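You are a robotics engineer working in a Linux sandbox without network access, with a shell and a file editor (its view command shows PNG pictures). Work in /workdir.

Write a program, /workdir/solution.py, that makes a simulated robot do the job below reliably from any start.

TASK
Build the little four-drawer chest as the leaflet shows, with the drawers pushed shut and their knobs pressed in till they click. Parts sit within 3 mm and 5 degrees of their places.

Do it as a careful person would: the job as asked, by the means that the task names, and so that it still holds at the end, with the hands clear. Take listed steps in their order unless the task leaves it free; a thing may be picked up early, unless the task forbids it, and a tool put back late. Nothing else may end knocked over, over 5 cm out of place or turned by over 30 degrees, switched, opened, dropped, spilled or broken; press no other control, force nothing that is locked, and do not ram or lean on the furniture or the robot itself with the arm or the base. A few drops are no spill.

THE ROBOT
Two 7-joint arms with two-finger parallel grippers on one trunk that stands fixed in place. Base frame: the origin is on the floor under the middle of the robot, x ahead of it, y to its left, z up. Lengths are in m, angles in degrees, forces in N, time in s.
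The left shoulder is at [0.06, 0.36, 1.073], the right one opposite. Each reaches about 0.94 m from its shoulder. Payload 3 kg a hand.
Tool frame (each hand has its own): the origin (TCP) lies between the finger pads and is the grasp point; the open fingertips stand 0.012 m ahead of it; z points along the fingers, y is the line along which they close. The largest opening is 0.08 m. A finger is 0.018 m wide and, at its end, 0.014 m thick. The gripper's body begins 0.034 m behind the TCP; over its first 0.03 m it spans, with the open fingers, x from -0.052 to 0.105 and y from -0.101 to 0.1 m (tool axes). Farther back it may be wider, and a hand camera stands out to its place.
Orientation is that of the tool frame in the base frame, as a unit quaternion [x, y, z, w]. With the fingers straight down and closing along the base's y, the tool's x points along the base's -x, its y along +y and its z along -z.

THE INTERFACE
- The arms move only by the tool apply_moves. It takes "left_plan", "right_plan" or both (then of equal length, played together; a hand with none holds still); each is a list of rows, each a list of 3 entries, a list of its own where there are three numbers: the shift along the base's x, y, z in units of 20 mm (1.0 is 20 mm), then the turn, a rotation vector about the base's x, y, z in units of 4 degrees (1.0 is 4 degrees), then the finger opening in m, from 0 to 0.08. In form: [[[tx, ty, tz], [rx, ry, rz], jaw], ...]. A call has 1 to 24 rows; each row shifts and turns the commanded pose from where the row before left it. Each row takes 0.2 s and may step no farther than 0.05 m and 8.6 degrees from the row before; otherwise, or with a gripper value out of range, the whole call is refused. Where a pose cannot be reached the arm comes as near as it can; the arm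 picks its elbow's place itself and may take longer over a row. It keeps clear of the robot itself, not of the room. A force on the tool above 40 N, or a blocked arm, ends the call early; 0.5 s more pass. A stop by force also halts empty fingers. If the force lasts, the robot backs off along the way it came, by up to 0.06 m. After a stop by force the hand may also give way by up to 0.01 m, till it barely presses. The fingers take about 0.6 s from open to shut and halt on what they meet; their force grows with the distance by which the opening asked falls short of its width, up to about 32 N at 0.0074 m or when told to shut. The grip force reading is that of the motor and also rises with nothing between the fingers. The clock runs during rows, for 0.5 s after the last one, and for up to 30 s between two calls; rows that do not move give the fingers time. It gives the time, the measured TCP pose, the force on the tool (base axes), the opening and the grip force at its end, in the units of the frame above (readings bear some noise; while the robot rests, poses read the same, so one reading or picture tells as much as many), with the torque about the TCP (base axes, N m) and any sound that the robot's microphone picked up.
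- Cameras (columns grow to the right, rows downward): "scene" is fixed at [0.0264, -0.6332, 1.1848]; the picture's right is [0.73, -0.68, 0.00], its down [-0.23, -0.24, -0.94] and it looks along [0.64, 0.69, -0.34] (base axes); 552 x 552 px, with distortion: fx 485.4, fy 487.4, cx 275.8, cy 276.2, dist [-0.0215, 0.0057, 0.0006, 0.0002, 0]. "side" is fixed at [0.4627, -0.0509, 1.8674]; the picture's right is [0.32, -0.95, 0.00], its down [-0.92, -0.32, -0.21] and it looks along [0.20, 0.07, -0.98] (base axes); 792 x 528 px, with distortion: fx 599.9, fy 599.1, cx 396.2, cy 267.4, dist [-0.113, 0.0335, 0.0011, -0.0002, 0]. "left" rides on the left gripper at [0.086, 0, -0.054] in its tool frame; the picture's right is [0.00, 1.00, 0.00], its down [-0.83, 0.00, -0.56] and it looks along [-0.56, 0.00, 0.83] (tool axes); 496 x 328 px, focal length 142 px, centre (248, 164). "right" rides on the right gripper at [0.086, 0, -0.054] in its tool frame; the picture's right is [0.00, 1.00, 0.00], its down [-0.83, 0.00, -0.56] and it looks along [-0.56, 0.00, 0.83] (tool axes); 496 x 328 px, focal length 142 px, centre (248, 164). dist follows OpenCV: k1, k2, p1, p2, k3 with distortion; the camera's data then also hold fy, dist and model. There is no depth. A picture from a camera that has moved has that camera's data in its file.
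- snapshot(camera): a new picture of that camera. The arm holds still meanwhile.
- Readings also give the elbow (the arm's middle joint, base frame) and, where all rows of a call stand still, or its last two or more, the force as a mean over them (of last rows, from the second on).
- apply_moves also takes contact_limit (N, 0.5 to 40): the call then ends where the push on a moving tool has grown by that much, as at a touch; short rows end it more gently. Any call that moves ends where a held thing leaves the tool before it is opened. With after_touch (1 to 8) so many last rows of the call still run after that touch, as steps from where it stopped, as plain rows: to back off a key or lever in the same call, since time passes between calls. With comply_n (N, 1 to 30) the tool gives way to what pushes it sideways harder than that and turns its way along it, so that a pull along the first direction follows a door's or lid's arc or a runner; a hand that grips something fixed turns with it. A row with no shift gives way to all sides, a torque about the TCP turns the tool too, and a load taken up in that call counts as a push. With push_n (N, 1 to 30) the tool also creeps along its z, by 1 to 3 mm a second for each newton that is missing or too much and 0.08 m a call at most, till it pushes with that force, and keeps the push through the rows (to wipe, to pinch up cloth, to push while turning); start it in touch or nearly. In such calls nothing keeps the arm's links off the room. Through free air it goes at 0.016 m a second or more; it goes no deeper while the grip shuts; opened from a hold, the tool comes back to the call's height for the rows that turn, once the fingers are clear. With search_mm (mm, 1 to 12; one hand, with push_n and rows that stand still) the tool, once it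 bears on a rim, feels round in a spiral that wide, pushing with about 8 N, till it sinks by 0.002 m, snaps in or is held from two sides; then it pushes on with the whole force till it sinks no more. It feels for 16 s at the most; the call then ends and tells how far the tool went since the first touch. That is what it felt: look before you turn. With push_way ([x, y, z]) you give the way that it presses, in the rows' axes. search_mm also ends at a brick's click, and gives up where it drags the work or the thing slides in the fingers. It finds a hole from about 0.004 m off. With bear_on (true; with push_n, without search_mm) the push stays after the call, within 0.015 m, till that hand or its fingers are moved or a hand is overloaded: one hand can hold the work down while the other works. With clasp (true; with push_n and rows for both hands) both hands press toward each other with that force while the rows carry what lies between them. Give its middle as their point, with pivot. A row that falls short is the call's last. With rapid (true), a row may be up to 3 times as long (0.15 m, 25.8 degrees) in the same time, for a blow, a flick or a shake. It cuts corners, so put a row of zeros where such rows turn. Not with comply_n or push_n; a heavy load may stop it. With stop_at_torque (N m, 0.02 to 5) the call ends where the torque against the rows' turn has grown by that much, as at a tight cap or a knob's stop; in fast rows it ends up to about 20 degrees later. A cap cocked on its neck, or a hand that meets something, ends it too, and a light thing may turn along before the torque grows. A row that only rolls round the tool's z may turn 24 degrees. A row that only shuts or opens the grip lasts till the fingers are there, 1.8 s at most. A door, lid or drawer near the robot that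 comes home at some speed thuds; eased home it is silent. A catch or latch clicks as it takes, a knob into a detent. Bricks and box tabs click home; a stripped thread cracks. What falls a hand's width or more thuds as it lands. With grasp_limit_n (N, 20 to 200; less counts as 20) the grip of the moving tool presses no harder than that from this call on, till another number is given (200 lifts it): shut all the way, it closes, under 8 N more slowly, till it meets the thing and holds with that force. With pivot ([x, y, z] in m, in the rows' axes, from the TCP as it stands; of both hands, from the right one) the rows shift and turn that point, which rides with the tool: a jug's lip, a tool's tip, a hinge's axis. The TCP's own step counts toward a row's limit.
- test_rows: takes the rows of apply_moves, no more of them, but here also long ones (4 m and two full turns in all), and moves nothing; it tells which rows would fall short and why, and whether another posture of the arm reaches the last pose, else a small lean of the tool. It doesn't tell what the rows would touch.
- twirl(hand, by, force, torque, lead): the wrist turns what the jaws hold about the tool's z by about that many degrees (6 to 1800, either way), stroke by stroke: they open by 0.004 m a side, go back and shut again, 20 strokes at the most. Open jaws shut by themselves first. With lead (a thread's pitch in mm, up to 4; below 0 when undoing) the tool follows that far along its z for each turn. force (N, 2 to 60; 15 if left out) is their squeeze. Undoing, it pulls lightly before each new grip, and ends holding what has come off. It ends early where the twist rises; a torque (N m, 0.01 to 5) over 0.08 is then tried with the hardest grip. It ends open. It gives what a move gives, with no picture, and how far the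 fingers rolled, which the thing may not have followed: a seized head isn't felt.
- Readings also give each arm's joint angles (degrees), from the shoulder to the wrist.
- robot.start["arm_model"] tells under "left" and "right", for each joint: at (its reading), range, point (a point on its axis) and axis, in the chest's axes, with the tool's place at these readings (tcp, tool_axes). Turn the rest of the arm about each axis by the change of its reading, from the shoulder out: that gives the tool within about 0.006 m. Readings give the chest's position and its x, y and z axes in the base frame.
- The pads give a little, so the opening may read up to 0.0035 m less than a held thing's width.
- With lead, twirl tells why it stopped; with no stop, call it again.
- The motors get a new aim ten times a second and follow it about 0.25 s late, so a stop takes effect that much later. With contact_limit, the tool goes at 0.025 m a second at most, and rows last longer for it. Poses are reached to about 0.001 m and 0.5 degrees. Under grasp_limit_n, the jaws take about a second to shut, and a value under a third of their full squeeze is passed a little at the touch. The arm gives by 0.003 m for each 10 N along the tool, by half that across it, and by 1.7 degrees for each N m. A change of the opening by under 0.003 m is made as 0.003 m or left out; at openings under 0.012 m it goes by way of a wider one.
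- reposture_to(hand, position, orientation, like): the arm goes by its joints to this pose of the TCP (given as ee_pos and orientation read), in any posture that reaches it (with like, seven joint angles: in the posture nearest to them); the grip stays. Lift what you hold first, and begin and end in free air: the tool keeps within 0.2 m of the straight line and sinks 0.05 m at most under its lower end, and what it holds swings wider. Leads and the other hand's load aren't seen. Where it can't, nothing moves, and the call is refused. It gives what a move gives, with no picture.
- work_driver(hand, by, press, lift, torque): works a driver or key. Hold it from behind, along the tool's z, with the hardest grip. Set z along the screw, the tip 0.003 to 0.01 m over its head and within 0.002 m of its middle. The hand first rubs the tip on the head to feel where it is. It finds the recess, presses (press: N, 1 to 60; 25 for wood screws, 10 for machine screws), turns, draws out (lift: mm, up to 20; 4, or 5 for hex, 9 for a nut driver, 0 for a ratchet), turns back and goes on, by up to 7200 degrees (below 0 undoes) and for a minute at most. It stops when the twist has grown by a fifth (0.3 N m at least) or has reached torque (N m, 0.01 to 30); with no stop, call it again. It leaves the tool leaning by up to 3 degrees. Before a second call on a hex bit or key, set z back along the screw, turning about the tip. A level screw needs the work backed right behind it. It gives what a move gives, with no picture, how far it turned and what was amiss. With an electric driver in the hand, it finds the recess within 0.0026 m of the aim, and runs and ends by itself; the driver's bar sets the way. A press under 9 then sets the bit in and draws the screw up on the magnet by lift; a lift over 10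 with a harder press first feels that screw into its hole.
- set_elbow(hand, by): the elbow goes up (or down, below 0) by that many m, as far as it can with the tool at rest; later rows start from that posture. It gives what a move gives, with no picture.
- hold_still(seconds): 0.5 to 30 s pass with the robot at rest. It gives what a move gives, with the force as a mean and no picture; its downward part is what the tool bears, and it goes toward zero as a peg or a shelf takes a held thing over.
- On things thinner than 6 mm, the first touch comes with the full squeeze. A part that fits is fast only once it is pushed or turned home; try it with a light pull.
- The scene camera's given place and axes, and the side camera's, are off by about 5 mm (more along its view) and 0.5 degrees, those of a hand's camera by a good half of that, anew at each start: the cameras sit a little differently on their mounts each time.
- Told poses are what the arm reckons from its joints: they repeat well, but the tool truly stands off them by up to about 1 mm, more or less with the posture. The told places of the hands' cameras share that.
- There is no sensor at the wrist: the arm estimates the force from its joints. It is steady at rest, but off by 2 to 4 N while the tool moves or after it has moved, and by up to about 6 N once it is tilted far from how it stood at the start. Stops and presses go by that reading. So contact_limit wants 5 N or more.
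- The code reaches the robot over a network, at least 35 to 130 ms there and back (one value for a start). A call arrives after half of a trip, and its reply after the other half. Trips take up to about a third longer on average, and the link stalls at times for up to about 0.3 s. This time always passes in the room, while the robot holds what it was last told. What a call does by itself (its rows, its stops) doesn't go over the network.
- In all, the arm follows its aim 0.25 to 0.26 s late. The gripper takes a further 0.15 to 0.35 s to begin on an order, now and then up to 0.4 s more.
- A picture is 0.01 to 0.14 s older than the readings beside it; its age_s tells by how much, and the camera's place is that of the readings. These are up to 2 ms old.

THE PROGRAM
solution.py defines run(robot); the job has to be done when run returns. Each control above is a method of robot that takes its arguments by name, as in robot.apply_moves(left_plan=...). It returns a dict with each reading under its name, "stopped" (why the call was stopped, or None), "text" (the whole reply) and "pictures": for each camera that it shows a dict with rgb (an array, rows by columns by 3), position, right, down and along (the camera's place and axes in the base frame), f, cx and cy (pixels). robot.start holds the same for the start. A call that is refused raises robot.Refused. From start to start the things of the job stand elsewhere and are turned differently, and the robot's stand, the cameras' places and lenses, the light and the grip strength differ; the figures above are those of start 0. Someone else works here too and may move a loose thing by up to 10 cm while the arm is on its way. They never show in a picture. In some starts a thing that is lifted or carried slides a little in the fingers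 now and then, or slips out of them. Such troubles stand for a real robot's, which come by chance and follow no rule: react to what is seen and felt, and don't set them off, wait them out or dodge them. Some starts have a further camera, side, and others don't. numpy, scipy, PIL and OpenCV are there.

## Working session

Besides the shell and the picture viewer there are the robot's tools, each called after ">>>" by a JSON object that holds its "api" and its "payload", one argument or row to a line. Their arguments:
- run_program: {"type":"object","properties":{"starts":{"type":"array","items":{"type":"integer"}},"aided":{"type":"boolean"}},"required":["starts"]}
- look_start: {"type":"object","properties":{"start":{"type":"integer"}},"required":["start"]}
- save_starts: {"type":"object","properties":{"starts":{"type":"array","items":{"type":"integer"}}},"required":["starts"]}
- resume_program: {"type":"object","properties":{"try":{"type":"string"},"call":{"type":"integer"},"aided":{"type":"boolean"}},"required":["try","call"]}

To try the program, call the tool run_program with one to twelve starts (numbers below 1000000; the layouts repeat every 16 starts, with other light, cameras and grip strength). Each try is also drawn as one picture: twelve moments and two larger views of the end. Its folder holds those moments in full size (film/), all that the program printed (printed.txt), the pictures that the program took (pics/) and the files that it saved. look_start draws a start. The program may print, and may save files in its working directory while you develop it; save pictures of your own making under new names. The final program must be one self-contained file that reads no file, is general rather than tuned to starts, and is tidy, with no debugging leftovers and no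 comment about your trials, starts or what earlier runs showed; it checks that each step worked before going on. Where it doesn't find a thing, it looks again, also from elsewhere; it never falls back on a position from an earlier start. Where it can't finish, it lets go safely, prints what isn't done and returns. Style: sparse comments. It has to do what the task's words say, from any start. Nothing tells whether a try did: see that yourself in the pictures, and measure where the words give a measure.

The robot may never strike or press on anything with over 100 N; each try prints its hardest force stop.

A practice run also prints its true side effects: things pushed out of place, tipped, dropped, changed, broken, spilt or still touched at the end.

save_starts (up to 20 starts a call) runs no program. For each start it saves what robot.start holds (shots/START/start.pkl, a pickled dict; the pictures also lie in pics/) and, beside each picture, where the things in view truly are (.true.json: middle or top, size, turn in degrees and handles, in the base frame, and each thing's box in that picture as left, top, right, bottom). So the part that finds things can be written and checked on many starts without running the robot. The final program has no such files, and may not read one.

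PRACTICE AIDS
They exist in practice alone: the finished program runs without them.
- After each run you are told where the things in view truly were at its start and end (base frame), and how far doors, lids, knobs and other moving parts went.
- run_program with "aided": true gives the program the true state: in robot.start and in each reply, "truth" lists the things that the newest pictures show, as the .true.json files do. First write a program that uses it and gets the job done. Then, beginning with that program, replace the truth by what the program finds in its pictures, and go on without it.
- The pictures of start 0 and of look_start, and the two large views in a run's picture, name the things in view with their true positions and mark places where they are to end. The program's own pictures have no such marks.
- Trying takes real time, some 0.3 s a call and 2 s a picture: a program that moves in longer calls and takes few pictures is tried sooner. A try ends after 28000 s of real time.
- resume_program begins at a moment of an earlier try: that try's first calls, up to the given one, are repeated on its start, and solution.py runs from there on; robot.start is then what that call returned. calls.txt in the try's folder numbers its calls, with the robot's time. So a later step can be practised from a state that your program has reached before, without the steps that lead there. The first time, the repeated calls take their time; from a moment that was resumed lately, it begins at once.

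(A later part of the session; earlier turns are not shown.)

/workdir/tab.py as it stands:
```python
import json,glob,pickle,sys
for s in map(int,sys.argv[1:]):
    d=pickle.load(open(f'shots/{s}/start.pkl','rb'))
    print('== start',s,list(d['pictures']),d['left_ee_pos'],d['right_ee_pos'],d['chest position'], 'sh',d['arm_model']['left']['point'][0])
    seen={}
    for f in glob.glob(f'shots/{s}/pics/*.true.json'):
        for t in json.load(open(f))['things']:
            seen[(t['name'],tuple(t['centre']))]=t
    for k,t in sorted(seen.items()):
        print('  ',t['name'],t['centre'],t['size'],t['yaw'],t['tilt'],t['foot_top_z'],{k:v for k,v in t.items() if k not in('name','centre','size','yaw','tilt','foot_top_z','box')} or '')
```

```bash
cd /workdir; python3 tab.py 8 9 10 11 12 13 14 15
```

```text
== start 8 ['scene', 'right', 'left', 'side'] [0.5823, 0.2148, 1.056] [0.5821, -0.2214, 1.0287] [-0.0, -0.0001, 1.0732] sh [0.06, 0.36, 0.0]
   back panel [0.689, 0.21, 0.797] [0.131, 0.006, 0.096] 3.0 0 [0.749, 0.844] 
   chest plinth [0.821, 0.041, 0.751] [0.184, 0.144, 0.022] -98.0 0 [0.74, 0.762] 
   chest top [0.843, 0.35, 0.768] [0.172, 0.12, 0.038] -11.0 0 [0.749, 0.787] 
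   dowel [0.691, 0.069, 0.755] [0.008, 0.008, 0.03] -103.0 0 [0.74, 0.77] 
   dowel [0.771, 0.176, 0.764] [0.008, 0.008, 0.03] -115.0 0 [0.749, 0.779] 
   drawer knob [0.692, -0.121, 0.758] [0.018, 0.018, 0.026] -89.0 90 [0.748, 0.768] 
   drawer knob [0.693, -0.194, 0.758] [0.018, 0.018, 0.026] -89.0 90 [0.748, 0.768] 
   drawer knob [0.694, -0.267, 0.758] [0.018, 0.018, 0.026] -89.0 90 [0.748, 0.768] 
   drawer knob [0.695, -0.34, 0.758] [0.018, 0.018, 0.026] -89.0 90 [0.748, 0.768] 
   left side panel [0.666, 0.411, 0.801] [0.018, 0.106, 0.104] -87.0 0 [0.749, 0.853] 
   middle panel [0.666, 0.349, 0.801] [0.024, 0.093, 0.104] -87.0 0 [0.749, 0.853] 
   right side panel [0.673, 0.287, 0.801] [0.018, 0.106, 0.104] -87.0 0 [0.749, 0.853] 
   small drawer [0.818, -0.12, 0.771] [0.054, 0.044, 0.093] -89.0 90 [0.749, 0.793] 
   small drawer [0.819, -0.193, 0.771] [0.054, 0.044, 0.093] -89.0 90 [0.749, 0.793] 
   small drawer [0.82, -0.266, 0.771] [0.054, 0.044, 0.093] -89.0 90 [0.749, 0.793] 
   small drawer [0.821, -0.339, 0.771] [0.054, 0.044, 0.093] -89.0 90 [0.749, 0.793] 
== start 9 ['scene', 'right', 'left', 'side'] [0.6305, 0.2588, 1.0567] [0.6094, -0.2666, 1.0137] [0.0, 0.0, 1.073] sh [0.06, 0.36, 0.0]
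   back panel [0.704, 0.208, 0.797] [0.131, 0.006, 0.096] -1.0 0 [0.749, 0.844] 
   chest plinth [0.828, 0.005, 0.751] [0.184, 0.144, 0.022] 176.0 0 [0.74, 0.762] 
   chest top [0.864, 0.335, 0.768] [0.172, 0.12, 0.038] -64.0 0 [0.749, 0.787] 
   dowel [0.697, 0.024, 0.755] [0.008, 0.008, 0.03] 153.0 0 [0.74, 0.77] 
   dowel [0.79, 0.194, 0.764] [0.008, 0.008, 0.03] 100.0 0 [0.749, 0.779] 
   drawer knob [0.706, -0.339, 0.758] [0.018, 0.018, 0.026] -90.0 90 [0.748, 0.768] 
   drawer knob [0.706, -0.266, 0.758] [0.018, 0.018, 0.026] -90.0 90 [0.748, 0.768] 
   drawer knob [0.706, -0.193, 0.758] [0.018, 0.018, 0.026] -90.0 90 [0.748, 0.768] 
   drawer knob [0.706, -0.12, 0.758] [0.018, 0.018, 0.026] -90.0 90 [0.748, 0.768] 
   left side panel [0.695, 0.41, 0.801] [0.018, 0.106, 0.104] -91.0 0 [0.749, 0.853] 
   middle panel [0.691, 0.348, 0.801] [0.024, 0.093, 0.104] -91.0 0 [0.749, 0.853] 
   right side panel [0.693, 0.286, 0.801] [0.018, 0.106, 0.104] -91.0 0 [0.749, 0.853] 
   small drawer [0.832, -0.34, 0.771] [0.054, 0.044, 0.093] -90.0 90 [0.749, 0.793] 
   small drawer [0.832, -0.267, 0.771] [0.054, 0.044, 0.093] -90.0 90 [0.749, 0.793] 
   small drawer [0.832, -0.194, 0.771] [0.054, 0.044, 0.093] -90.0 90 [0.749, 0.793] 
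   small drawer [0.832, -0.121, 0.771] [0.054, 0.044, 0.093] -90.0 90 [0.749, 0.793] 
== start 10 ['scene', 'right', 'left', 'side'] [0.4687, 0.2933, 0.9915] [0.6527, -0.1601, 1.0852] [0.0, -0.0001, 1.0731] sh [0.06, 0.36, 0.0]
   back panel [0.65, 0.26, 0.797] [0.131, 0.006, 0.096] 0.0 0 [0.749, 0.844] 
   chest plinth [0.716, 0.089, 0.751] [0.184, 0.144, 0.022] -8.0 0 [0.74, 0.762] 
   chest top [0.823, 0.345, 0.768] [0.172, 0.12, 0.038] -179.0 0 [0.749, 0.787] 
   dowel [0.628, 0.207, 0.755] [0.008, 0.008, 0.03] 138.0 0 [0.74, 0.77] 
   dowel [0.733, 0.267, 0.764] [0.008, 0.008, 0.03] 92.0 0 [0.749, 0.779] 
   drawer knob [0.656, -0.289, 0.758] [0.018, 0.018, 0.026] -90.0 90 [0.748, 0.768] 
   drawer knob [0.656, -0.216, 0.758] [0.018, 0.018, 0.026] -90.0 90 [0.748, 0.768] 
   drawer knob [0.656, -0.143, 0.758] [0.018, 0.018, 0.026] -90.0 90 [0.748, 0.768] 
   drawer knob [0.656, -0.07, 0.758] [0.018, 0.018, 0.026] -90.0 90 [0.748, 0.768] 
   left side panel [0.638, 0.462, 0.801] [0.018, 0.106, 0.104] -90.0 0 [0.749, 0.853] 
   middle panel [0.635, 0.4, 0.801] [0.024, 0.093, 0.104] -90.0 0 [0.749, 0.853] 
   right side panel [0.638, 0.338, 0.801] [0.018, 0.106, 0.104] -90.0 0 [0.749, 0.853] 
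   small drawer [0.782, -0.29, 0.771] [0.054, 0.044, 0.093] -90.0 90 [0.749, 0.793] 
   small drawer [0.782, -0.217, 0.771] [0.054, 0.044, 0.093] -90.0 90 [0.749, 0.793] 
   small drawer [0.782, -0.144, 0.771] [0.054, 0.044, 0.093] -90.0 90 [0.749, 0.793] 
   small drawer [0.782, -0.071, 0.771] [0.054, 0.044, 0.093] -90.0 90 [0.749, 0.793] 
== start 11 ['scene', 'right', 'left', 'side'] [0.5576, 0.1844, 1.0861] [0.5318, -0.1803, 0.9993] [0.0001, 0.0, 1.073] sh [0.06, 0.36, 0.0]
   back panel [0.693, 0.207, 0.797] [0.131, 0.006, 0.096] 2.0 0 [0.749, 0.844] 
   chest plinth [0.853, 0.009, 0.751] [0.184, 0.144, 0.022] 9.0 0 [0.74, 0.762] 
   chest top [0.851, 0.328, 0.768] [0.172, 0.12, 0.038] 109.0 0 [0.749, 0.787] 
   dowel [0.721, 0.098, 0.755] [0.008, 0.008, 0.03] 50.0 0 [0.74, 0.77] 
   drawer board [0.785, -0.23, 0.746] [0.28, 0.25, 0.012] -90.0 0 [0.74, 0.752] 
   drawer knob [0.706, -0.339, 0.758] [0.018, 0.018, 0.026] -90.0 90 [0.748, 0.768] 
   drawer knob [0.706, -0.266, 0.758] [0.018, 0.018, 0.026] -90.0 90 [0.748, 0.768] 
   drawer knob [0.706, -0.193, 0.758] [0.018, 0.018, 0.026] -90.0 90 [0.748, 0.768] 
   drawer knob [0.706, -0.12, 0.758] [0.018, 0.018, 0.026] -90.0 90 [0.748, 0.768] 
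   left side panel [0.673, 0.409, 0.801] [0.018, 0.106, 0.104] -88.0 0 [0.749, 0.853] 
   middle panel [0.673, 0.347, 0.801] [0.024, 0.093, 0.104] -88.0 0 [0.749, 0.853] 
   right side panel [0.678, 0.285, 0.801] [0.018, 0.106, 0.104] -88.0 0 [0.749, 0.853] 
   small drawer [0.832, -0.34, 0.771] [0.054, 0.044, 0.093] -90.0 90 [0.749, 0.793] 
   small drawer [0.832, -0.267, 0.771] [0.054, 0.044, 0.093] -90.0 90 [0.749, 0.793] 
   small drawer [0.832, -0.194, 0.771] [0.054, 0.044, 0.093] -90.0 90 [0.749, 0.793] 
   small drawer [0.832, -0.121, 0.771] [0.054, 0.044, 0.093] -90.0 90 [0.749, 0.793] 
== start 12 ['scene', 'right', 'left', 'side'] [0.5813, 0.1257, 1.0414] [0.4607, -0.3097, 0.9852] [-0.0001, -0.0001, 1.0731] sh [0.06, 0.36, 0.0]
   back panel [0.65, 0.11, 0.797] [0.131, 0.006, 0.096] 0.0 0 [0.749, 0.844] 
   chest plinth [0.754, -0.084, 0.751] [0.184, 0.144, 0.022] -177.0 0 [0.74, 0.762] 
   chest top [0.83, 0.247, 0.768] [0.172, 0.12, 0.038] 11.0 0 [0.749, 0.787] 
   dowel [0.838, 0.051, 0.755] [0.008, 0.008, 0.03] -35.0 0 [0.74, 0.77] 
   drawer knob [0.656, -0.439, 0.758] [0.018, 0.018, 0.026] -90.0 90 [0.748, 0.768] 
   drawer knob [0.656, -0.366, 0.758] [0.018, 0.018, 0.026] -90.0 90 [0.748, 0.768] 
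   drawer knob [0.656, -0.293, 0.758] [0.018, 0.018, 0.026] -90.0 90 [0.748, 0.768] 
   drawer knob [0.656, -0.22, 0.758] [0.018, 0.018, 0.026] -90.0 90 [0.748, 0.768] 
   left side panel [0.638, 0.312, 0.801] [0.018, 0.106, 0.104] -90.0 0 [0.749, 0.853] 
   middle panel [0.635, 0.25, 0.801] [0.024, 0.093, 0.104] -90.0 0 [0.749, 0.853] 
   panel rack [0.72, 0.215, 0.758] [0.29, 0.31, 0.037] -90.0 0 [0.74, 0.777] 
   right side panel [0.638, 0.188, 0.801] [0.018, 0.106, 0.104] -90.0 0 [0.749, 0.853] 
   small drawer [0.782, -0.44, 0.771] [0.054, 0.044, 0.093] -90.0 90 [0.749, 0.793] 
   small drawer [0.782, -0.367, 0.771] [0.054, 0.044, 0.093] -90.0 90 [0.749, 0.793] 
   small drawer [0.782, -0.294, 0.771] [0.054, 0.044, 0.093] -90.0 90 [0.749, 0.793] 
   small drawer [0.782, -0.221, 0.771] [0.054, 0.044, 0.093] -90.0 90 [0.749, 0.793] 
== start 13 ['scene', 'right', 'left', 'side'] [0.6429, 0.2601, 1.0117] [0.5189, -0.2414, 1.0243] [0.0001, -0.0, 1.0731] sh [0.06, 0.36, 0.0]
   back panel [0.7, 0.216, 0.797] [0.131, 0.006, 0.096] 0.0 0 [0.749, 0.844] 
   chest plinth [0.859, 0.053, 0.751] [0.184, 0.144, 0.022] -10.0 0 [0.74, 0.762] 
   chest top [0.849, 0.362, 0.768] [0.172, 0.12, 0.038] -90.0 0 [0.749, 0.787] 
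   dowel [0.694, 0.076, 0.755] [0.008, 0.008, 0.03] -47.0 0 [0.74, 0.77] 
   dowel [0.698, 0.045, 0.755] [0.008, 0.008, 0.03] 180.0 0 [0.74, 0.77] 
   drawer knob [0.705, -0.336, 0.758] [0.018, 0.018, 0.026] -91.0 90 [0.748, 0.768] 
   drawer knob [0.706, -0.263, 0.758] [0.018, 0.018, 0.026] -91.0 90 [0.748, 0.768] 
   drawer knob [0.707, -0.19, 0.758] [0.018, 0.018, 0.026] -91.0 90 [0.748, 0.768] 
   drawer knob [0.708, -0.117, 0.758] [0.018, 0.018, 0.026] -91.0 90 [0.748, 0.768] 
   left side panel [0.687, 0.418, 0.801] [0.018, 0.106, 0.104] -90.0 0 [0.749, 0.853] 
   middle panel [0.684, 0.356, 0.801] [0.024, 0.093, 0.104] -90.0 0 [0.749, 0.853] 
   right side panel [0.688, 0.294, 0.801] [0.018, 0.106, 0.104] -90.0 0 [0.749, 0.853] 
   small drawer [0.83, -0.339, 0.771] [0.054, 0.044, 0.093] -91.0 90 [0.749, 0.793] 
   small drawer [0.831, -0.266, 0.771] [0.054, 0.044, 0.093] -91.0 90 [0.749, 0.793] 
   small drawer [0.832, -0.193, 0.771] [0.054, 0.044, 0.093] -91.0 90 [0.749, 0.793] 
   small drawer [0.833, -0.12, 0.771] [0.054, 0.044, 0.093] -91.0 90 [0.749, 0.793] 
== start 14 ['scene', 'right', 'left', 'side'] [0.4806, 0.1912, 1.0338] [0.4951, -0.2674, 1.086] [0.0001, 0.0001, 1.0731] sh [0.06, 0.36, 0.0]
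   back panel [0.644, 0.169, 0.797] [0.131, 0.006, 0.096] 1.0 0 [0.749, 0.844] 
   chest plinth [0.761, -0.018, 0.751] [0.184, 0.144, 0.022] -100.0 0 [0.74, 0.762] 
   chest top [0.781, 0.306, 0.768] [0.172, 0.12, 0.038] 89.0 0 [0.749, 0.787] 
   dowel [0.633, 0.095, 0.755] [0.008, 0.008, 0.03] 133.0 0 [0.74, 0.77] 
   dowel [0.661, 0.107, 0.755] [0.008, 0.008, 0.03] -144.0 0 [0.74, 0.77] 
   drawer knob [0.656, -0.389, 0.758] [0.018, 0.018, 0.026] -90.0 90 [0.748, 0.768] 
   drawer knob [0.656, -0.316, 0.758] [0.018, 0.018, 0.026] -90.0 90 [0.748, 0.768] 
   drawer knob [0.656, -0.243, 0.758] [0.018, 0.018, 0.026] -90.0 90 [0.748, 0.768] 
   drawer knob [0.656, -0.17, 0.758] [0.018, 0.018, 0.026] -90.0 90 [0.748, 0.768] 
   left side panel [0.63, 0.371, 0.801] [0.018, 0.106, 0.104] -89.0 0 [0.749, 0.853] 
   middle panel [0.627, 0.309, 0.801] [0.024, 0.093, 0.104] -89.0 0 [0.749, 0.853] 
   right side panel [0.631, 0.247, 0.801] [0.018, 0.106, 0.104] -89.0 0 [0.749, 0.853] 
   small drawer [0.782, -0.39, 0.771] [0.054, 0.044, 0.093] -90.0 90 [0.749, 0.793] 
   small drawer [0.782, -0.317, 0.771] [0.054, 0.044, 0.093] -90.0 90 [0.749, 0.793] 
   small drawer [0.782, -0.244, 0.771] [0.054, 0.044, 0.093] -90.0 90 [0.749, 0.793] 
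   small drawer [0.782, -0.171, 0.771] [0.054, 0.044, 0.093] -90.0 90 [0.749, 0.793] 
== start 15 ['scene', 'right', 'left', 'side'] [0.5981, 0.1505, 1.0453] [0.5132, -0.3212, 1.0351] [-0.0001, 0.0001, 1.0731] sh [0.06, 0.36, 0.0]
   back panel [0.682, 0.172, 0.797] [0.131, 0.006, 0.096] -1.0 0 [0.749, 0.844] 
   chest plinth [0.837, -0.005, 0.751] [0.184, 0.144, 0.022] -89.0 0 [0.74, 0.762] 
   chest top [0.835, 0.314, 0.768] [0.172, 0.12, 0.038] -91.0 0 [0.749, 0.787] 
   dowel [0.683, 0.049, 0.755] [0.008, 0.008, 0.03] 57.0 0 [0.74, 0.77] 
   dowel [0.685, -0.006, 0.755] [0.008, 0.008, 0.03] -61.0 0 [0.74, 0.77] 
   drawer knob [0.681, -0.187, 0.758] [0.018, 0.018, 0.026] -83.0 90 [0.748, 0.768] 
   drawer knob [0.69, -0.259, 0.758] [0.018, 0.018, 0.026] -83.0 90 [0.748, 0.768] 
   drawer knob [0.698, -0.331, 0.758] [0.018, 0.018, 0.026] -83.0 90 [0.748, 0.768] 
   drawer knob [0.707, -0.404, 0.758] [0.018, 0.018, 0.026] -83.0 90 [0.748, 0.768] 
   left side panel [0.674, 0.374, 0.801] [0.018, 0.106, 0.104] -91.0 0 [0.749, 0.853] 
   middle panel [0.67, 0.312, 0.801] [0.024, 0.093, 0.104] -91.0 0 [0.749, 0.853] 
   right side panel [0.672, 0.25, 0.801] [0.018, 0.106, 0.104] -91.0 0 [0.749, 0.853] 
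   small drawer [0.805, -0.172, 0.771] [0.054, 0.044, 0.093] -83.0 90 [0.749, 0.793] 
   small drawer [0.814, -0.244, 0.771] [0.054, 0.044, 0.093] -83.0 90 [0.749, 0.793] 
   small drawer [0.823, -0.317, 0.771] [0.054, 0.044, 0.093] -83.0 90 [0.749, 0.793] 
   small drawer [0.832, -0.389, 0.771] [0.054, 0.044, 0.093] -83.0 90 [0.749, 0.793] 
```

```bash
cd /workdir; mkdir -p v; cat > mont.py <<'E'
import cv2,numpy as np,sys
def mont(files,out,cols,scale=1):
    ims=[cv2.imread(f) if isinstance(f,str) else f for f in files]
    ims=[cv2.resize(i,None,fx=scale,fy=scale,interpolation=cv2.INTER_CUBIC if scale>1 else cv2.INTER_AREA) for i in ims]
    h=max(i.shape[0] for i in ims);w=max(i.shape[1] for i in ims)
    rows=(len(ims)+cols-1)//cols
    M=np.zeros((rows*h,cols*w,3),np.uint8)
    for k,i in enumerate(ims):
        M[k//cols*h:k//cols*h+i.shape[0],k%cols*w:k%cols*w+i.shape[1]]=i
    cv2.imwrite(out,M)
if __name__=='__main__':
    mont(sys.argv[4:],sys.argv[1],int(sys.argv[2]),float(sys.argv[3]))
E
python3 - <<'E'
import cv2
i=cv2.imread('/workdir/shots/0/pics/000_side.png')
cv2.imwrite('/workdir/v/a.png',cv2.resize(i[0:230,360:660],None,fx=5,fy=5,interpolation=cv2.INTER_CUBIC))
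cv2.imwrite('/workdir/v/b.png',cv2.resize(i[90:390,150:650],None,fx=3,fy=3,interpolation=cv2.INTER_CUBIC))
E
python3 mont.py v/c.png 3 0.75 shots/{1,2,3,4,5,6,7,8,9}/pics/000_side.png
```

```text
(no output)
```

View /workdir/v/a.png

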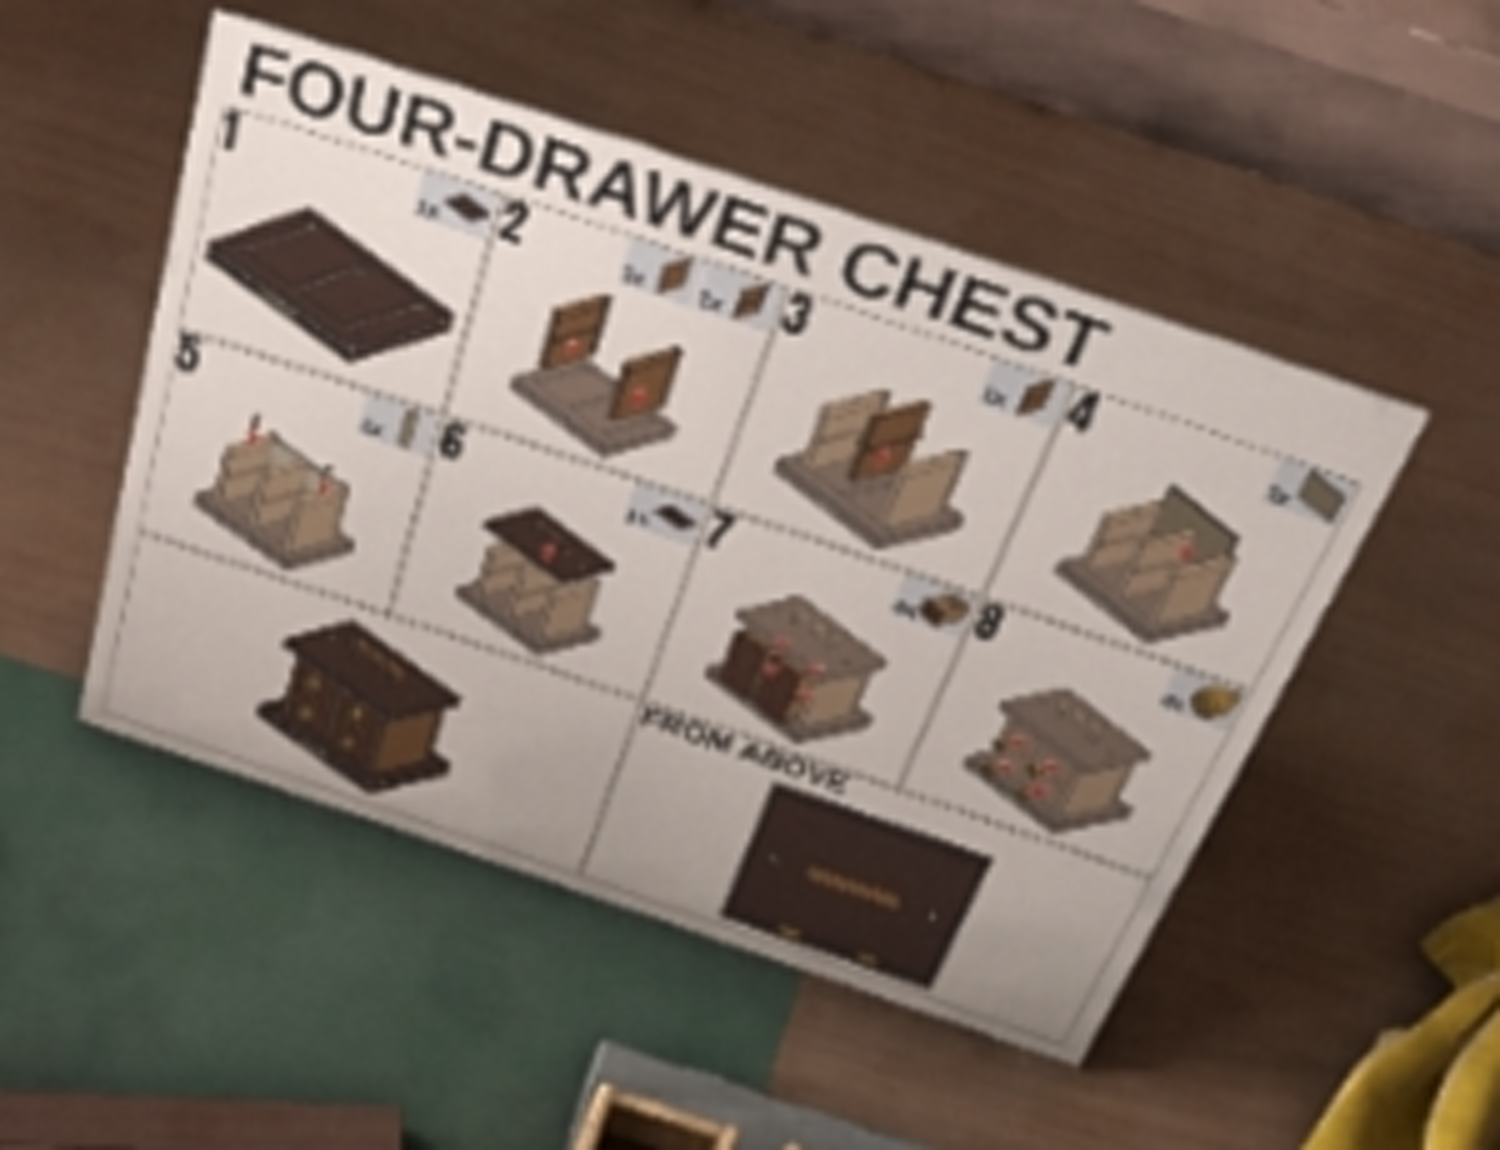

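View /workdir/v/b.png

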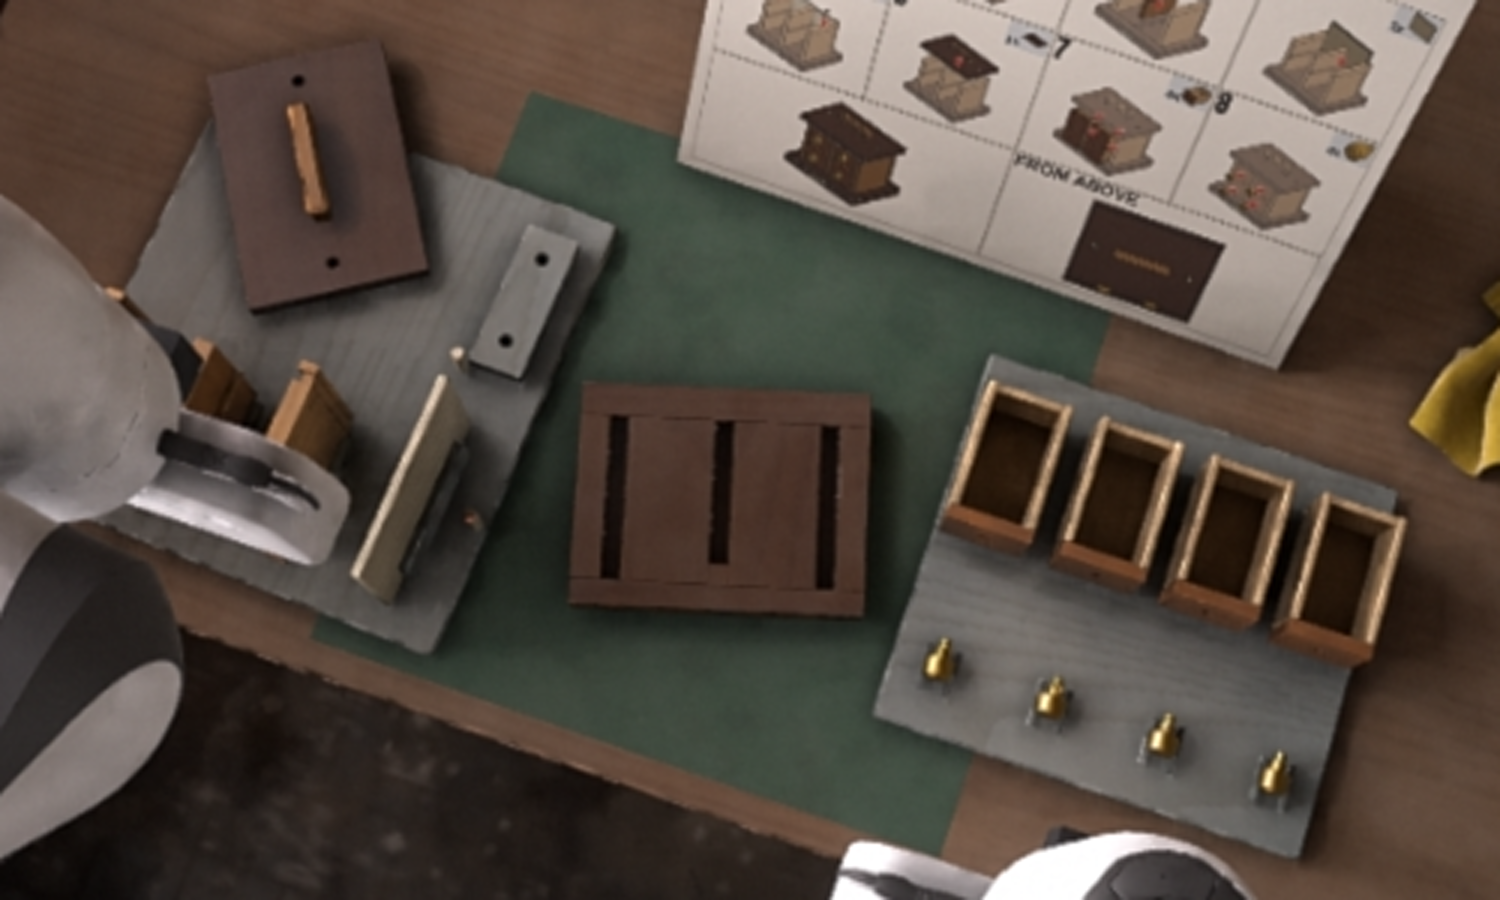

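View /workdir/v/c.png

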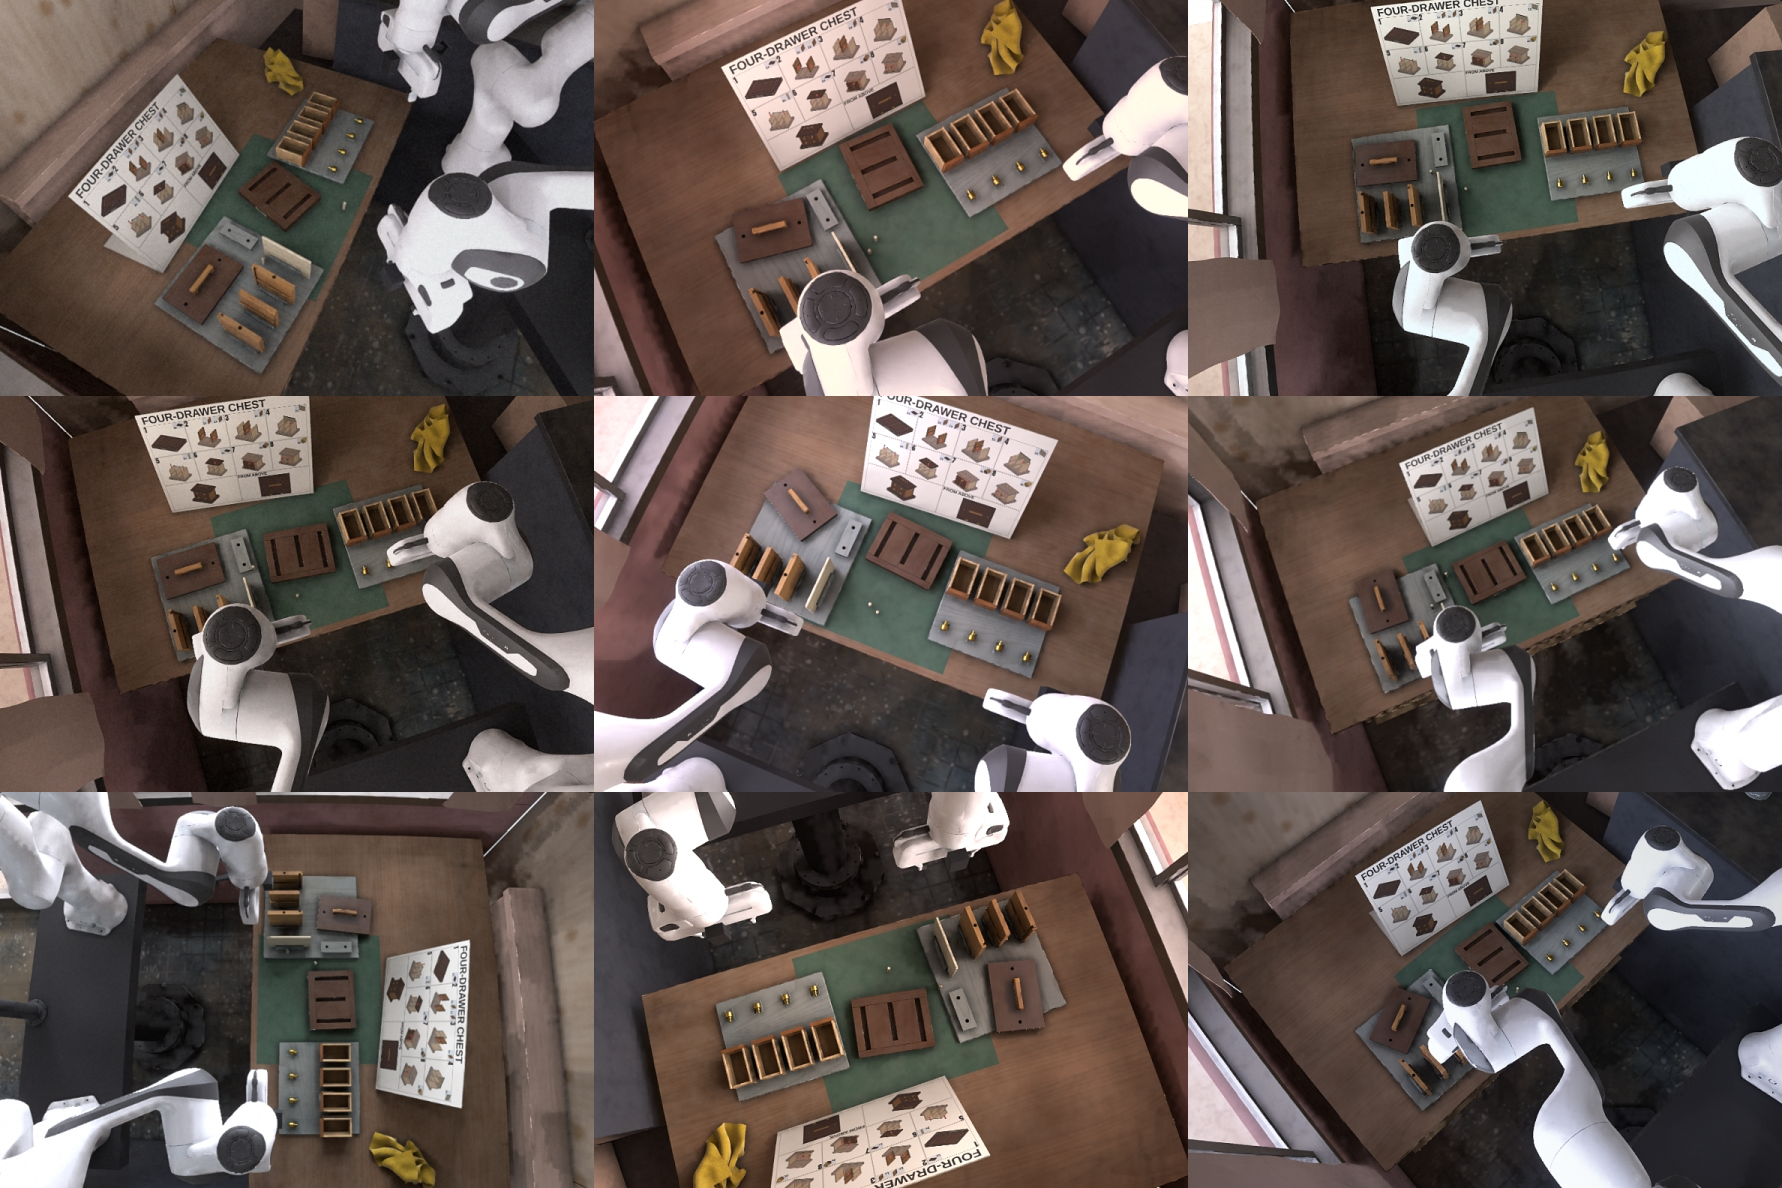

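>>> {"api": "look_start", "payload": {
  "start": 10
}}

```text
time_s: 0.0
left_ee_pos: [0.4687, 0.2933, 0.9915]
left_orientation: [-0.001, 1.0, 0.0, 0.0]
left_wrist_force: [0.0, 0.0, 0.0]
left_torque: [0.0, 0.0, 0.0]
left_gripper_width: 0.08
left_grasp_force: 0.1
left_joint angles: [4.2, -16.7, 5.1, 149.5, 2.0, 47.1, 7.8]
left_elbow: [0.048, 0.354, 1.3991]
right_ee_pos: [0.6527, -0.1601, 1.0852]
right_orientation: [0.0, 1.0, 0.0, 0.0]
right_wrist_force: [0.0, 0.0, 0.0]
right_torque: [0.0, 0.0, 0.0]
right_gripper_width: 0.08
right_grasp_force: 0.1
right_joint angles: [15.0, 13.0, 4.1, 99.5, -1.0, 67.6, 19.3]
right_elbow: [0.2042, -0.3152, 1.3621]
chest position: [0.0, -0.0001, 1.0731]
chest axes: [[1.0, 0.0, 0.0], [0.0, 1.0, 0.0], [0.0, 0.0, 1.0]]
pictures: runs/002_start10/pics/000_scene.png, runs/002_start10/pics/000_right.png, runs/002_start10/pics/000_left.png, runs/002_start10/pics/000_side.png
```

>>> {"api": "save_starts", "payload": {
  "starts": [16,17,18,19,20,21,33,49,100,1001,2002,3003,4004,5005,6006,7007]
}}

```text
shots/16: start.pkl, pics/000_scene.true.json, pics/000_right.true.json, pics/000_left.true.json, pics/000_side.true.json
shots/17: start.pkl, pics/000_scene.true.json, pics/000_right.true.json, pics/000_left.true.json, pics/000_side.true.json
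shots/18: start.pkl, pics/000_scene.true.json, pics/000_right.true.json, pics/000_left.true.json, pics/000_side.true.json
shots/19: start.pkl, pics/000_scene.true.json, pics/000_right.true.json, pics/000_left.true.json, pics/000_side.true.json
shots/20: start.pkl, pics/000_scene.true.json, pics/000_right.true.json, pics/000_left.true.json, pics/000_side.true.json
shots/21: start.pkl, pics/000_scene.true.json, pics/000_right.true.json, pics/000_left.true.json, pics/000_side.true.json
shots/33: start.pkl, pics/000_scene.true.json, pics/000_right.true.json, pics/000_left.true.json, pics/000_side.true.json
shots/49: start.pkl, pics/000_scene.true.json, pics/000_right.true.json, pics/000_left.true.json, pics/000_side.true.json
shots/100: start.pkl, pics/000_scene.true.json, pics/000_right.true.json, pics/000_left.true.json, pics/000_side.true.json
shots/1001: start.pkl, pics/000_scene.true.json, pics/000_right.true.json, pics/000_left.true.json, pics/000_side.true.json
shots/2002: start.pkl, pics/000_scene.true.json, pics/000_right.true.json, pics/000_left.true.json, pics/000_side.true.json
shots/3003: start.pkl, pics/000_scene.true.json, pics/000_right.true.json, pics/000_left.true.json, pics/000_side.true.json
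shots/4004: start.pkl, pics/000_scene.true.json, pics/000_right.true.json, pics/000_left.true.json, pics/000_side.true.json
shots/5005: start.pkl, pics/000_scene.true.json, pics/000_right.true.json, pics/000_left.true.json, pics/000_side.true.json
shots/6006: start.pkl, pics/000_scene.true.json, pics/000_right.true.json, pics/000_left.true.json, pics/000_side.true.json
shots/7007: start.pkl, pics/000_scene.true.json, pics/000_right.true.json, pics/000_left.true.json, pics/000_side.true.json
```

```bash
cd /workdir; python3 tab.py 16 17 18 19 20 21 33 49 100 1001 2002 3003 4004 5005 6006 7007 | grep -E "==|plinth|top|dowel|back|rack|board" | cut -c1-130; python3 mont.py v/c.png 4 0.8 shots/{1,2,3,4,5,6,7,8,9,10,11,12}/pics/000_scene.png
```

```text
== start 16 ['scene', 'right', 'left', 'side'] [0.5978, 0.1992, 0.9947] [0.5951, -0.267, 1.0842] [-0.0001, 0.0001, 1.073] sh [0.06
   back panel [0.641, 0.218, 0.797] [0.131, 0.006, 0.096] -2.0 0 [0.749, 0.844] 
   chest plinth [0.708, 0.043, 0.751] [0.184, 0.144, 0.022] 106.0 0 [0.74, 0.762] 
   chest top [0.83, 0.371, 0.768] [0.172, 0.12, 0.038] 32.0 0 [0.749, 0.787] 
   dowel [0.643, 0.185, 0.764] [0.008, 0.008, 0.03] 33.0 0 [0.749, 0.779] 
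   dowel [0.738, 0.23, 0.764] [0.008, 0.008, 0.03] -51.0 0 [0.749, 0.779] 
== start 17 ['scene', 'right', 'left', 'side'] [0.4049, -0.0668, 1.0867] [0.3549, -0.5156, 1.0285] [-0.0, -0.0001, 1.073] sh [0.06
   back panel [0.673, -0.234, 0.797] [0.131, 0.006, 0.096] -50.0 0 [0.749, 0.844] 
   chest plinth [0.624, -0.445, 0.751] [0.184, 0.144, 0.022] 118.0 0 [0.74, 0.762] 
   chest top [0.88, -0.256, 0.768] [0.172, 0.12, 0.038] -140.0 0 [0.749, 0.787] 
   dowel [0.468, -0.349, 0.755] [0.008, 0.008, 0.03] 77.0 0 [0.74, 0.77] 
   dowel [0.725, -0.261, 0.764] [0.008, 0.008, 0.03] -18.0 0 [0.749, 0.779] 
== start 18 ['scene', 'right', 'left', 'side'] [0.5626, 0.2048, 1.0194] [0.5304, -0.2606, 1.0116] [-0.0001, 0.0, 1.073] sh [0.06, 
   back panel [0.65, 0.21, 0.797] [0.131, 0.006, 0.096] 0.0 0 [0.749, 0.844] 
   chest plinth [0.829, 0.03, 0.751] [0.184, 0.144, 0.022] 175.0 0 [0.74, 0.762] 
   chest top [0.815, 0.331, 0.768] [0.172, 0.12, 0.038] 74.0 0 [0.749, 0.787] 
   dowel [0.656, 0.157, 0.755] [0.008, 0.008, 0.03] 144.0 0 [0.74, 0.77] 
   dowel [0.676, 0.13, 0.755] [0.008, 0.008, 0.03] 128.0 0 [0.74, 0.77] 
== start 19 ['scene', 'right', 'left', 'side'] [0.5011, 0.2114, 1.0339] [0.5839, -0.2814, 0.9841] [-0.0, -0.0, 1.073] sh [0.06, 0.
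   back panel [0.7, 0.21, 0.797] [0.131, 0.006, 0.096] 0.0 0 [0.749, 0.844] 
   chest plinth [0.875, 0.051, 0.751] [0.184, 0.144, 0.022] -179.0 0 [0.74, 0.762] 
   chest top [0.833, 0.362, 0.768] [0.172, 0.12, 0.038] 88.0 0 [0.749, 0.787] 
   dowel [0.724, 0.146, 0.755] [0.008, 0.008, 0.03] 115.0 0 [0.74, 0.77] 
   dowel [0.785, 0.235, 0.764] [0.008, 0.008, 0.03] 38.0 0 [0.749, 0.779] 
== start 20 ['scene', 'right', 'left', 'side'] [0.5951, 0.1362, 1.057] [0.501, -0.2113, 1.0667] [0.0, 0.0001, 1.0731] sh [0.06, 0.
   back panel [0.648, 0.154, 0.797] [0.131, 0.006, 0.096] 1.0 0 [0.749, 0.844] 
   chest plinth [0.758, -0.007, 0.751] [0.184, 0.144, 0.022] 84.0 0 [0.74, 0.762] 
   chest top [0.796, 0.301, 0.768] [0.172, 0.12, 0.038] -89.0 0 [0.749, 0.787] 
   dowel [0.642, 0.033, 0.755] [0.008, 0.008, 0.03] -110.0 0 [0.74, 0.77] 
   dowel [0.752, 0.129, 0.764] [0.008, 0.008, 0.03] -27.0 0 [0.749, 0.779] 
== start 21 ['scene', 'right', 'left', 'side'] [0.6163, 0.3304, 1.0736] [0.5425, -0.1823, 1.061] [0.0001, -0.0001, 1.073] sh [0.06
   back panel [0.632, 0.252, 0.797] [0.131, 0.006, 0.096] -2.0 0 [0.749, 0.844] 
   chest plinth [0.808, 0.084, 0.751] [0.184, 0.144, 0.022] 84.0 0 [0.74, 0.762] 
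   chest top [0.824, 0.4, 0.768] [0.172, 0.12, 0.038] 60.0 0 [0.749, 0.787] 
   dowel [0.626, 0.1, 0.755] [0.008, 0.008, 0.03] -5.0 0 [0.74, 0.77] 
   dowel [0.638, 0.125, 0.755] [0.008, 0.008, 0.03] -8.0 0 [0.74, 0.77] 
== start 33 ['scene', 'right', 'left', 'side'] [0.4665, 0.464, 1.0594] [0.3505, -0.4476, 1.0863] [-0.0001, 0.0001, 1.073] sh [0.06
   back panel [0.673, -0.234, 0.797] [0.131, 0.006, 0.096] -50.0 0 [0.749, 0.844] 
   chest plinth [0.624, -0.445, 0.751] [0.184, 0.144, 0.022] 118.0 0 [0.74, 0.762] 
   chest top [0.88, -0.256, 0.768] [0.172, 0.12, 0.038] -140.0 0 [0.749, 0.787] 
   dowel [0.468, -0.349, 0.755] [0.008, 0.008, 0.03] 77.0 0 [0.74, 0.77] 
   dowel [0.725, -0.261, 0.764] [0.008, 0.008, 0.03] -18.0 0 [0.749, 0.779] 
== start 49 ['scene', 'right', 'left', 'side'] [0.549, -0.0041, 1.0419] [0.4202, -0.4653, 1.0326] [0.0001, -0.0, 1.073] sh [0.06, 
   back panel [0.673, -0.234, 0.797] [0.131, 0.006, 0.096] -50.0 0 [0.749, 0.844] 
   chest plinth [0.624, -0.445, 0.751] [0.184, 0.144, 0.022] 118.0 0 [0.74, 0.762] 
   chest top [0.88, -0.256, 0.768] [0.172, 0.12, 0.038] -140.0 0 [0.749, 0.787] 
   dowel [0.468, -0.349, 0.755] [0.008, 0.008, 0.03] 77.0 0 [0.74, 0.77] 
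   dowel [0.725, -0.261, 0.764] [0.008, 0.008, 0.03] -18.0 0 [0.749, 0.779] 
== start 100 ['scene', 'right', 'left', 'side'] [0.581, 0.2522, 1.0475] [0.4762, -0.277, 1.057] [0.0001, -0.0001, 1.073] sh [0.06,
   back panel [0.648, 0.154, 0.797] [0.131, 0.006, 0.096] 1.0 0 [0.749, 0.844] 
   chest plinth [0.758, -0.007, 0.751] [0.184, 0.144, 0.022] 84.0 0 [0.74, 0.762] 
   chest top [0.796, 0.301, 0.768] [0.172, 0.12, 0.038] -89.0 0 [0.749, 0.787] 
   dowel [0.642, 0.033, 0.755] [0.008, 0.008, 0.03] -110.0 0 [0.74, 0.77] 
   dowel [0.752, 0.129, 0.764] [0.008, 0.008, 0.03] -27.0 0 [0.749, 0.779] 
== start 1001 ['scene', 'right', 'left', 'side'] [0.613, 0.1922, 1.0089] [0.5338, -0.2437, 1.0] [0.0, 0.0001, 1.073] sh [0.06, 0.3
   back panel [0.704, 0.208, 0.797] [0.131, 0.006, 0.096] -1.0 0 [0.749, 0.844] 
   chest plinth [0.828, 0.005, 0.751] [0.184, 0.144, 0.022] 176.0 0 [0.74, 0.762] 
   chest top [0.864, 0.335, 0.768] [0.172, 0.12, 0.038] -64.0 0 [0.749, 0.787] 
   dowel [0.697, 0.024, 0.755] [0.008, 0.008, 0.03] 153.0 0 [0.74, 0.77] 
   dowel [0.79, 0.194, 0.764] [0.008, 0.008, 0.03] 100.0 0 [0.749, 0.779] 
== start 2002 ['scene', 'right', 'left', 'side'] [0.6104, 0.2009, 1.068] [0.5259, -0.3001, 1.0226] [-0.0001, 0.0, 1.073] sh [0.06,
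   back panel [0.65, 0.21, 0.797] [0.131, 0.006, 0.096] 0.0 0 [0.749, 0.844] 
   chest plinth [0.829, 0.03, 0.751] [0.184, 0.144, 0.022] 175.0 0 [0.74, 0.762] 
   chest top [0.815, 0.331, 0.768] [0.172, 0.12, 0.038] 74.0 0 [0.749, 0.787] 
   dowel [0.656, 0.157, 0.755] [0.008, 0.008, 0.03] 144.0 0 [0.74, 0.77] 
   dowel [0.676, 0.13, 0.755] [0.008, 0.008, 0.03] 128.0 0 [0.74, 0.77] 
== start 3003 ['scene', 'right', 'left', 'side'] [0.5204, 0.1824, 1.081] [0.475, -0.2337, 1.0424] [-0.0001, -0.0001, 1.0731] sh [0
   back panel [0.693, 0.207, 0.797] [0.131, 0.006, 0.096] 2.0 0 [0.749, 0.844] 
   chest plinth [0.853, 0.009, 0.751] [0.184, 0.144, 0.022] 9.0 0 [0.74, 0.762] 
   chest top [0.851, 0.328, 0.768] [0.172, 0.12, 0.038] 109.0 0 [0.749, 0.787] 
   dowel [0.721, 0.098, 0.755] [0.008, 0.008, 0.03] 50.0 0 [0.74, 0.77] 
   panel rack [0.759, 0.315, 0.758] [0.29, 0.31, 0.037] -88.0 0 [0.74, 0.777] 
== start 4004 ['scene', 'right', 'left', 'side'] [0.5867, 0.1987, 1.0758] [0.6105, -0.2935, 1.0013] [-0.0, -0.0001, 1.0731] sh [0.
   back panel [0.648, 0.154, 0.797] [0.131, 0.006, 0.096] 1.0 0 [0.749, 0.844] 
   chest plinth [0.758, -0.007, 0.751] [0.184, 0.144, 0.022] 84.0 0 [0.74, 0.762] 
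   chest top [0.796, 0.301, 0.768] [0.172, 0.12, 0.038] -89.0 0 [0.749, 0.787] 
   dowel [0.642, 0.033, 0.755] [0.008, 0.008, 0.03] -110.0 0 [0.74, 0.77] 
   dowel [0.752, 0.129, 0.764] [0.008, 0.008, 0.03] -27.0 0 [0.749, 0.779] 
== start 5005 ['scene', 'right', 'left', 'side'] [0.5741, 0.2876, 1.0333] [0.5307, -0.2104, 1.054] [-0.0001, -0.0001, 1.0729] sh [
   back panel [0.7, 0.216, 0.797] [0.131, 0.006, 0.096] 0.0 0 [0.749, 0.844] 
   chest plinth [0.859, 0.053, 0.751] [0.184, 0.144, 0.022] -10.0 0 [0.74, 0.762] 
   chest top [0.849, 0.362, 0.768] [0.172, 0.12, 0.038] -90.0 0 [0.749, 0.787] 
   dowel [0.694, 0.076, 0.755] [0.008, 0.008, 0.03] -47.0 0 [0.74, 0.77] 
   dowel [0.698, 0.045, 0.755] [0.008, 0.008, 0.03] 180.0 0 [0.74, 0.77] 
== start 6006 ['scene', 'right', 'left', 'side'] [0.5899, 0.2158, 1.0511] [0.5509, -0.2991, 1.0749] [-0.0001, -0.0, 1.073] sh [0.0
   back panel [0.65, 0.21, 0.797] [0.131, 0.006, 0.096] 0.0 0 [0.749, 0.844] 
   chest plinth [0.777, 0.035, 0.751] [0.184, 0.144, 0.022] -88.0 0 [0.74, 0.762] 
   chest top [0.824, 0.368, 0.768] [0.172, 0.12, 0.038] -4.0 0 [0.749, 0.787] 
   dowel [0.741, 0.236, 0.764] [0.008, 0.008, 0.03] -79.0 0 [0.749, 0.779] 
   dowel [0.822, 0.157, 0.755] [0.008, 0.008, 0.03] 92.0 0 [0.74, 0.77] 
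== start 7007 ['scene', 'right', 'left', 'side'] [0.5508, 0.2132, 1.0609] [0.4801, -0.3118, 1.0212] [-0.0, -0.0001, 1.0731] sh [0.
   back panel [0.682, 0.172, 0.797] [0.131, 0.006, 0.096] -1.0 0 [0.749, 0.844] 
   chest plinth [0.837, -0.005, 0.751] [0.184, 0.144, 0.022] -89.0 0 [0.74, 0.762] 
   chest top [0.835, 0.314, 0.768] [0.172, 0.12, 0.038] -91.0 0 [0.749, 0.787] 
   dowel [0.683, 0.049, 0.755] [0.008, 0.008, 0.03] 57.0 0 [0.74, 0.77] 
   dowel [0.685, -0.006, 0.755] [0.008, 0.008, 0.03] -61.0 0 [0.74, 0.77] 
```

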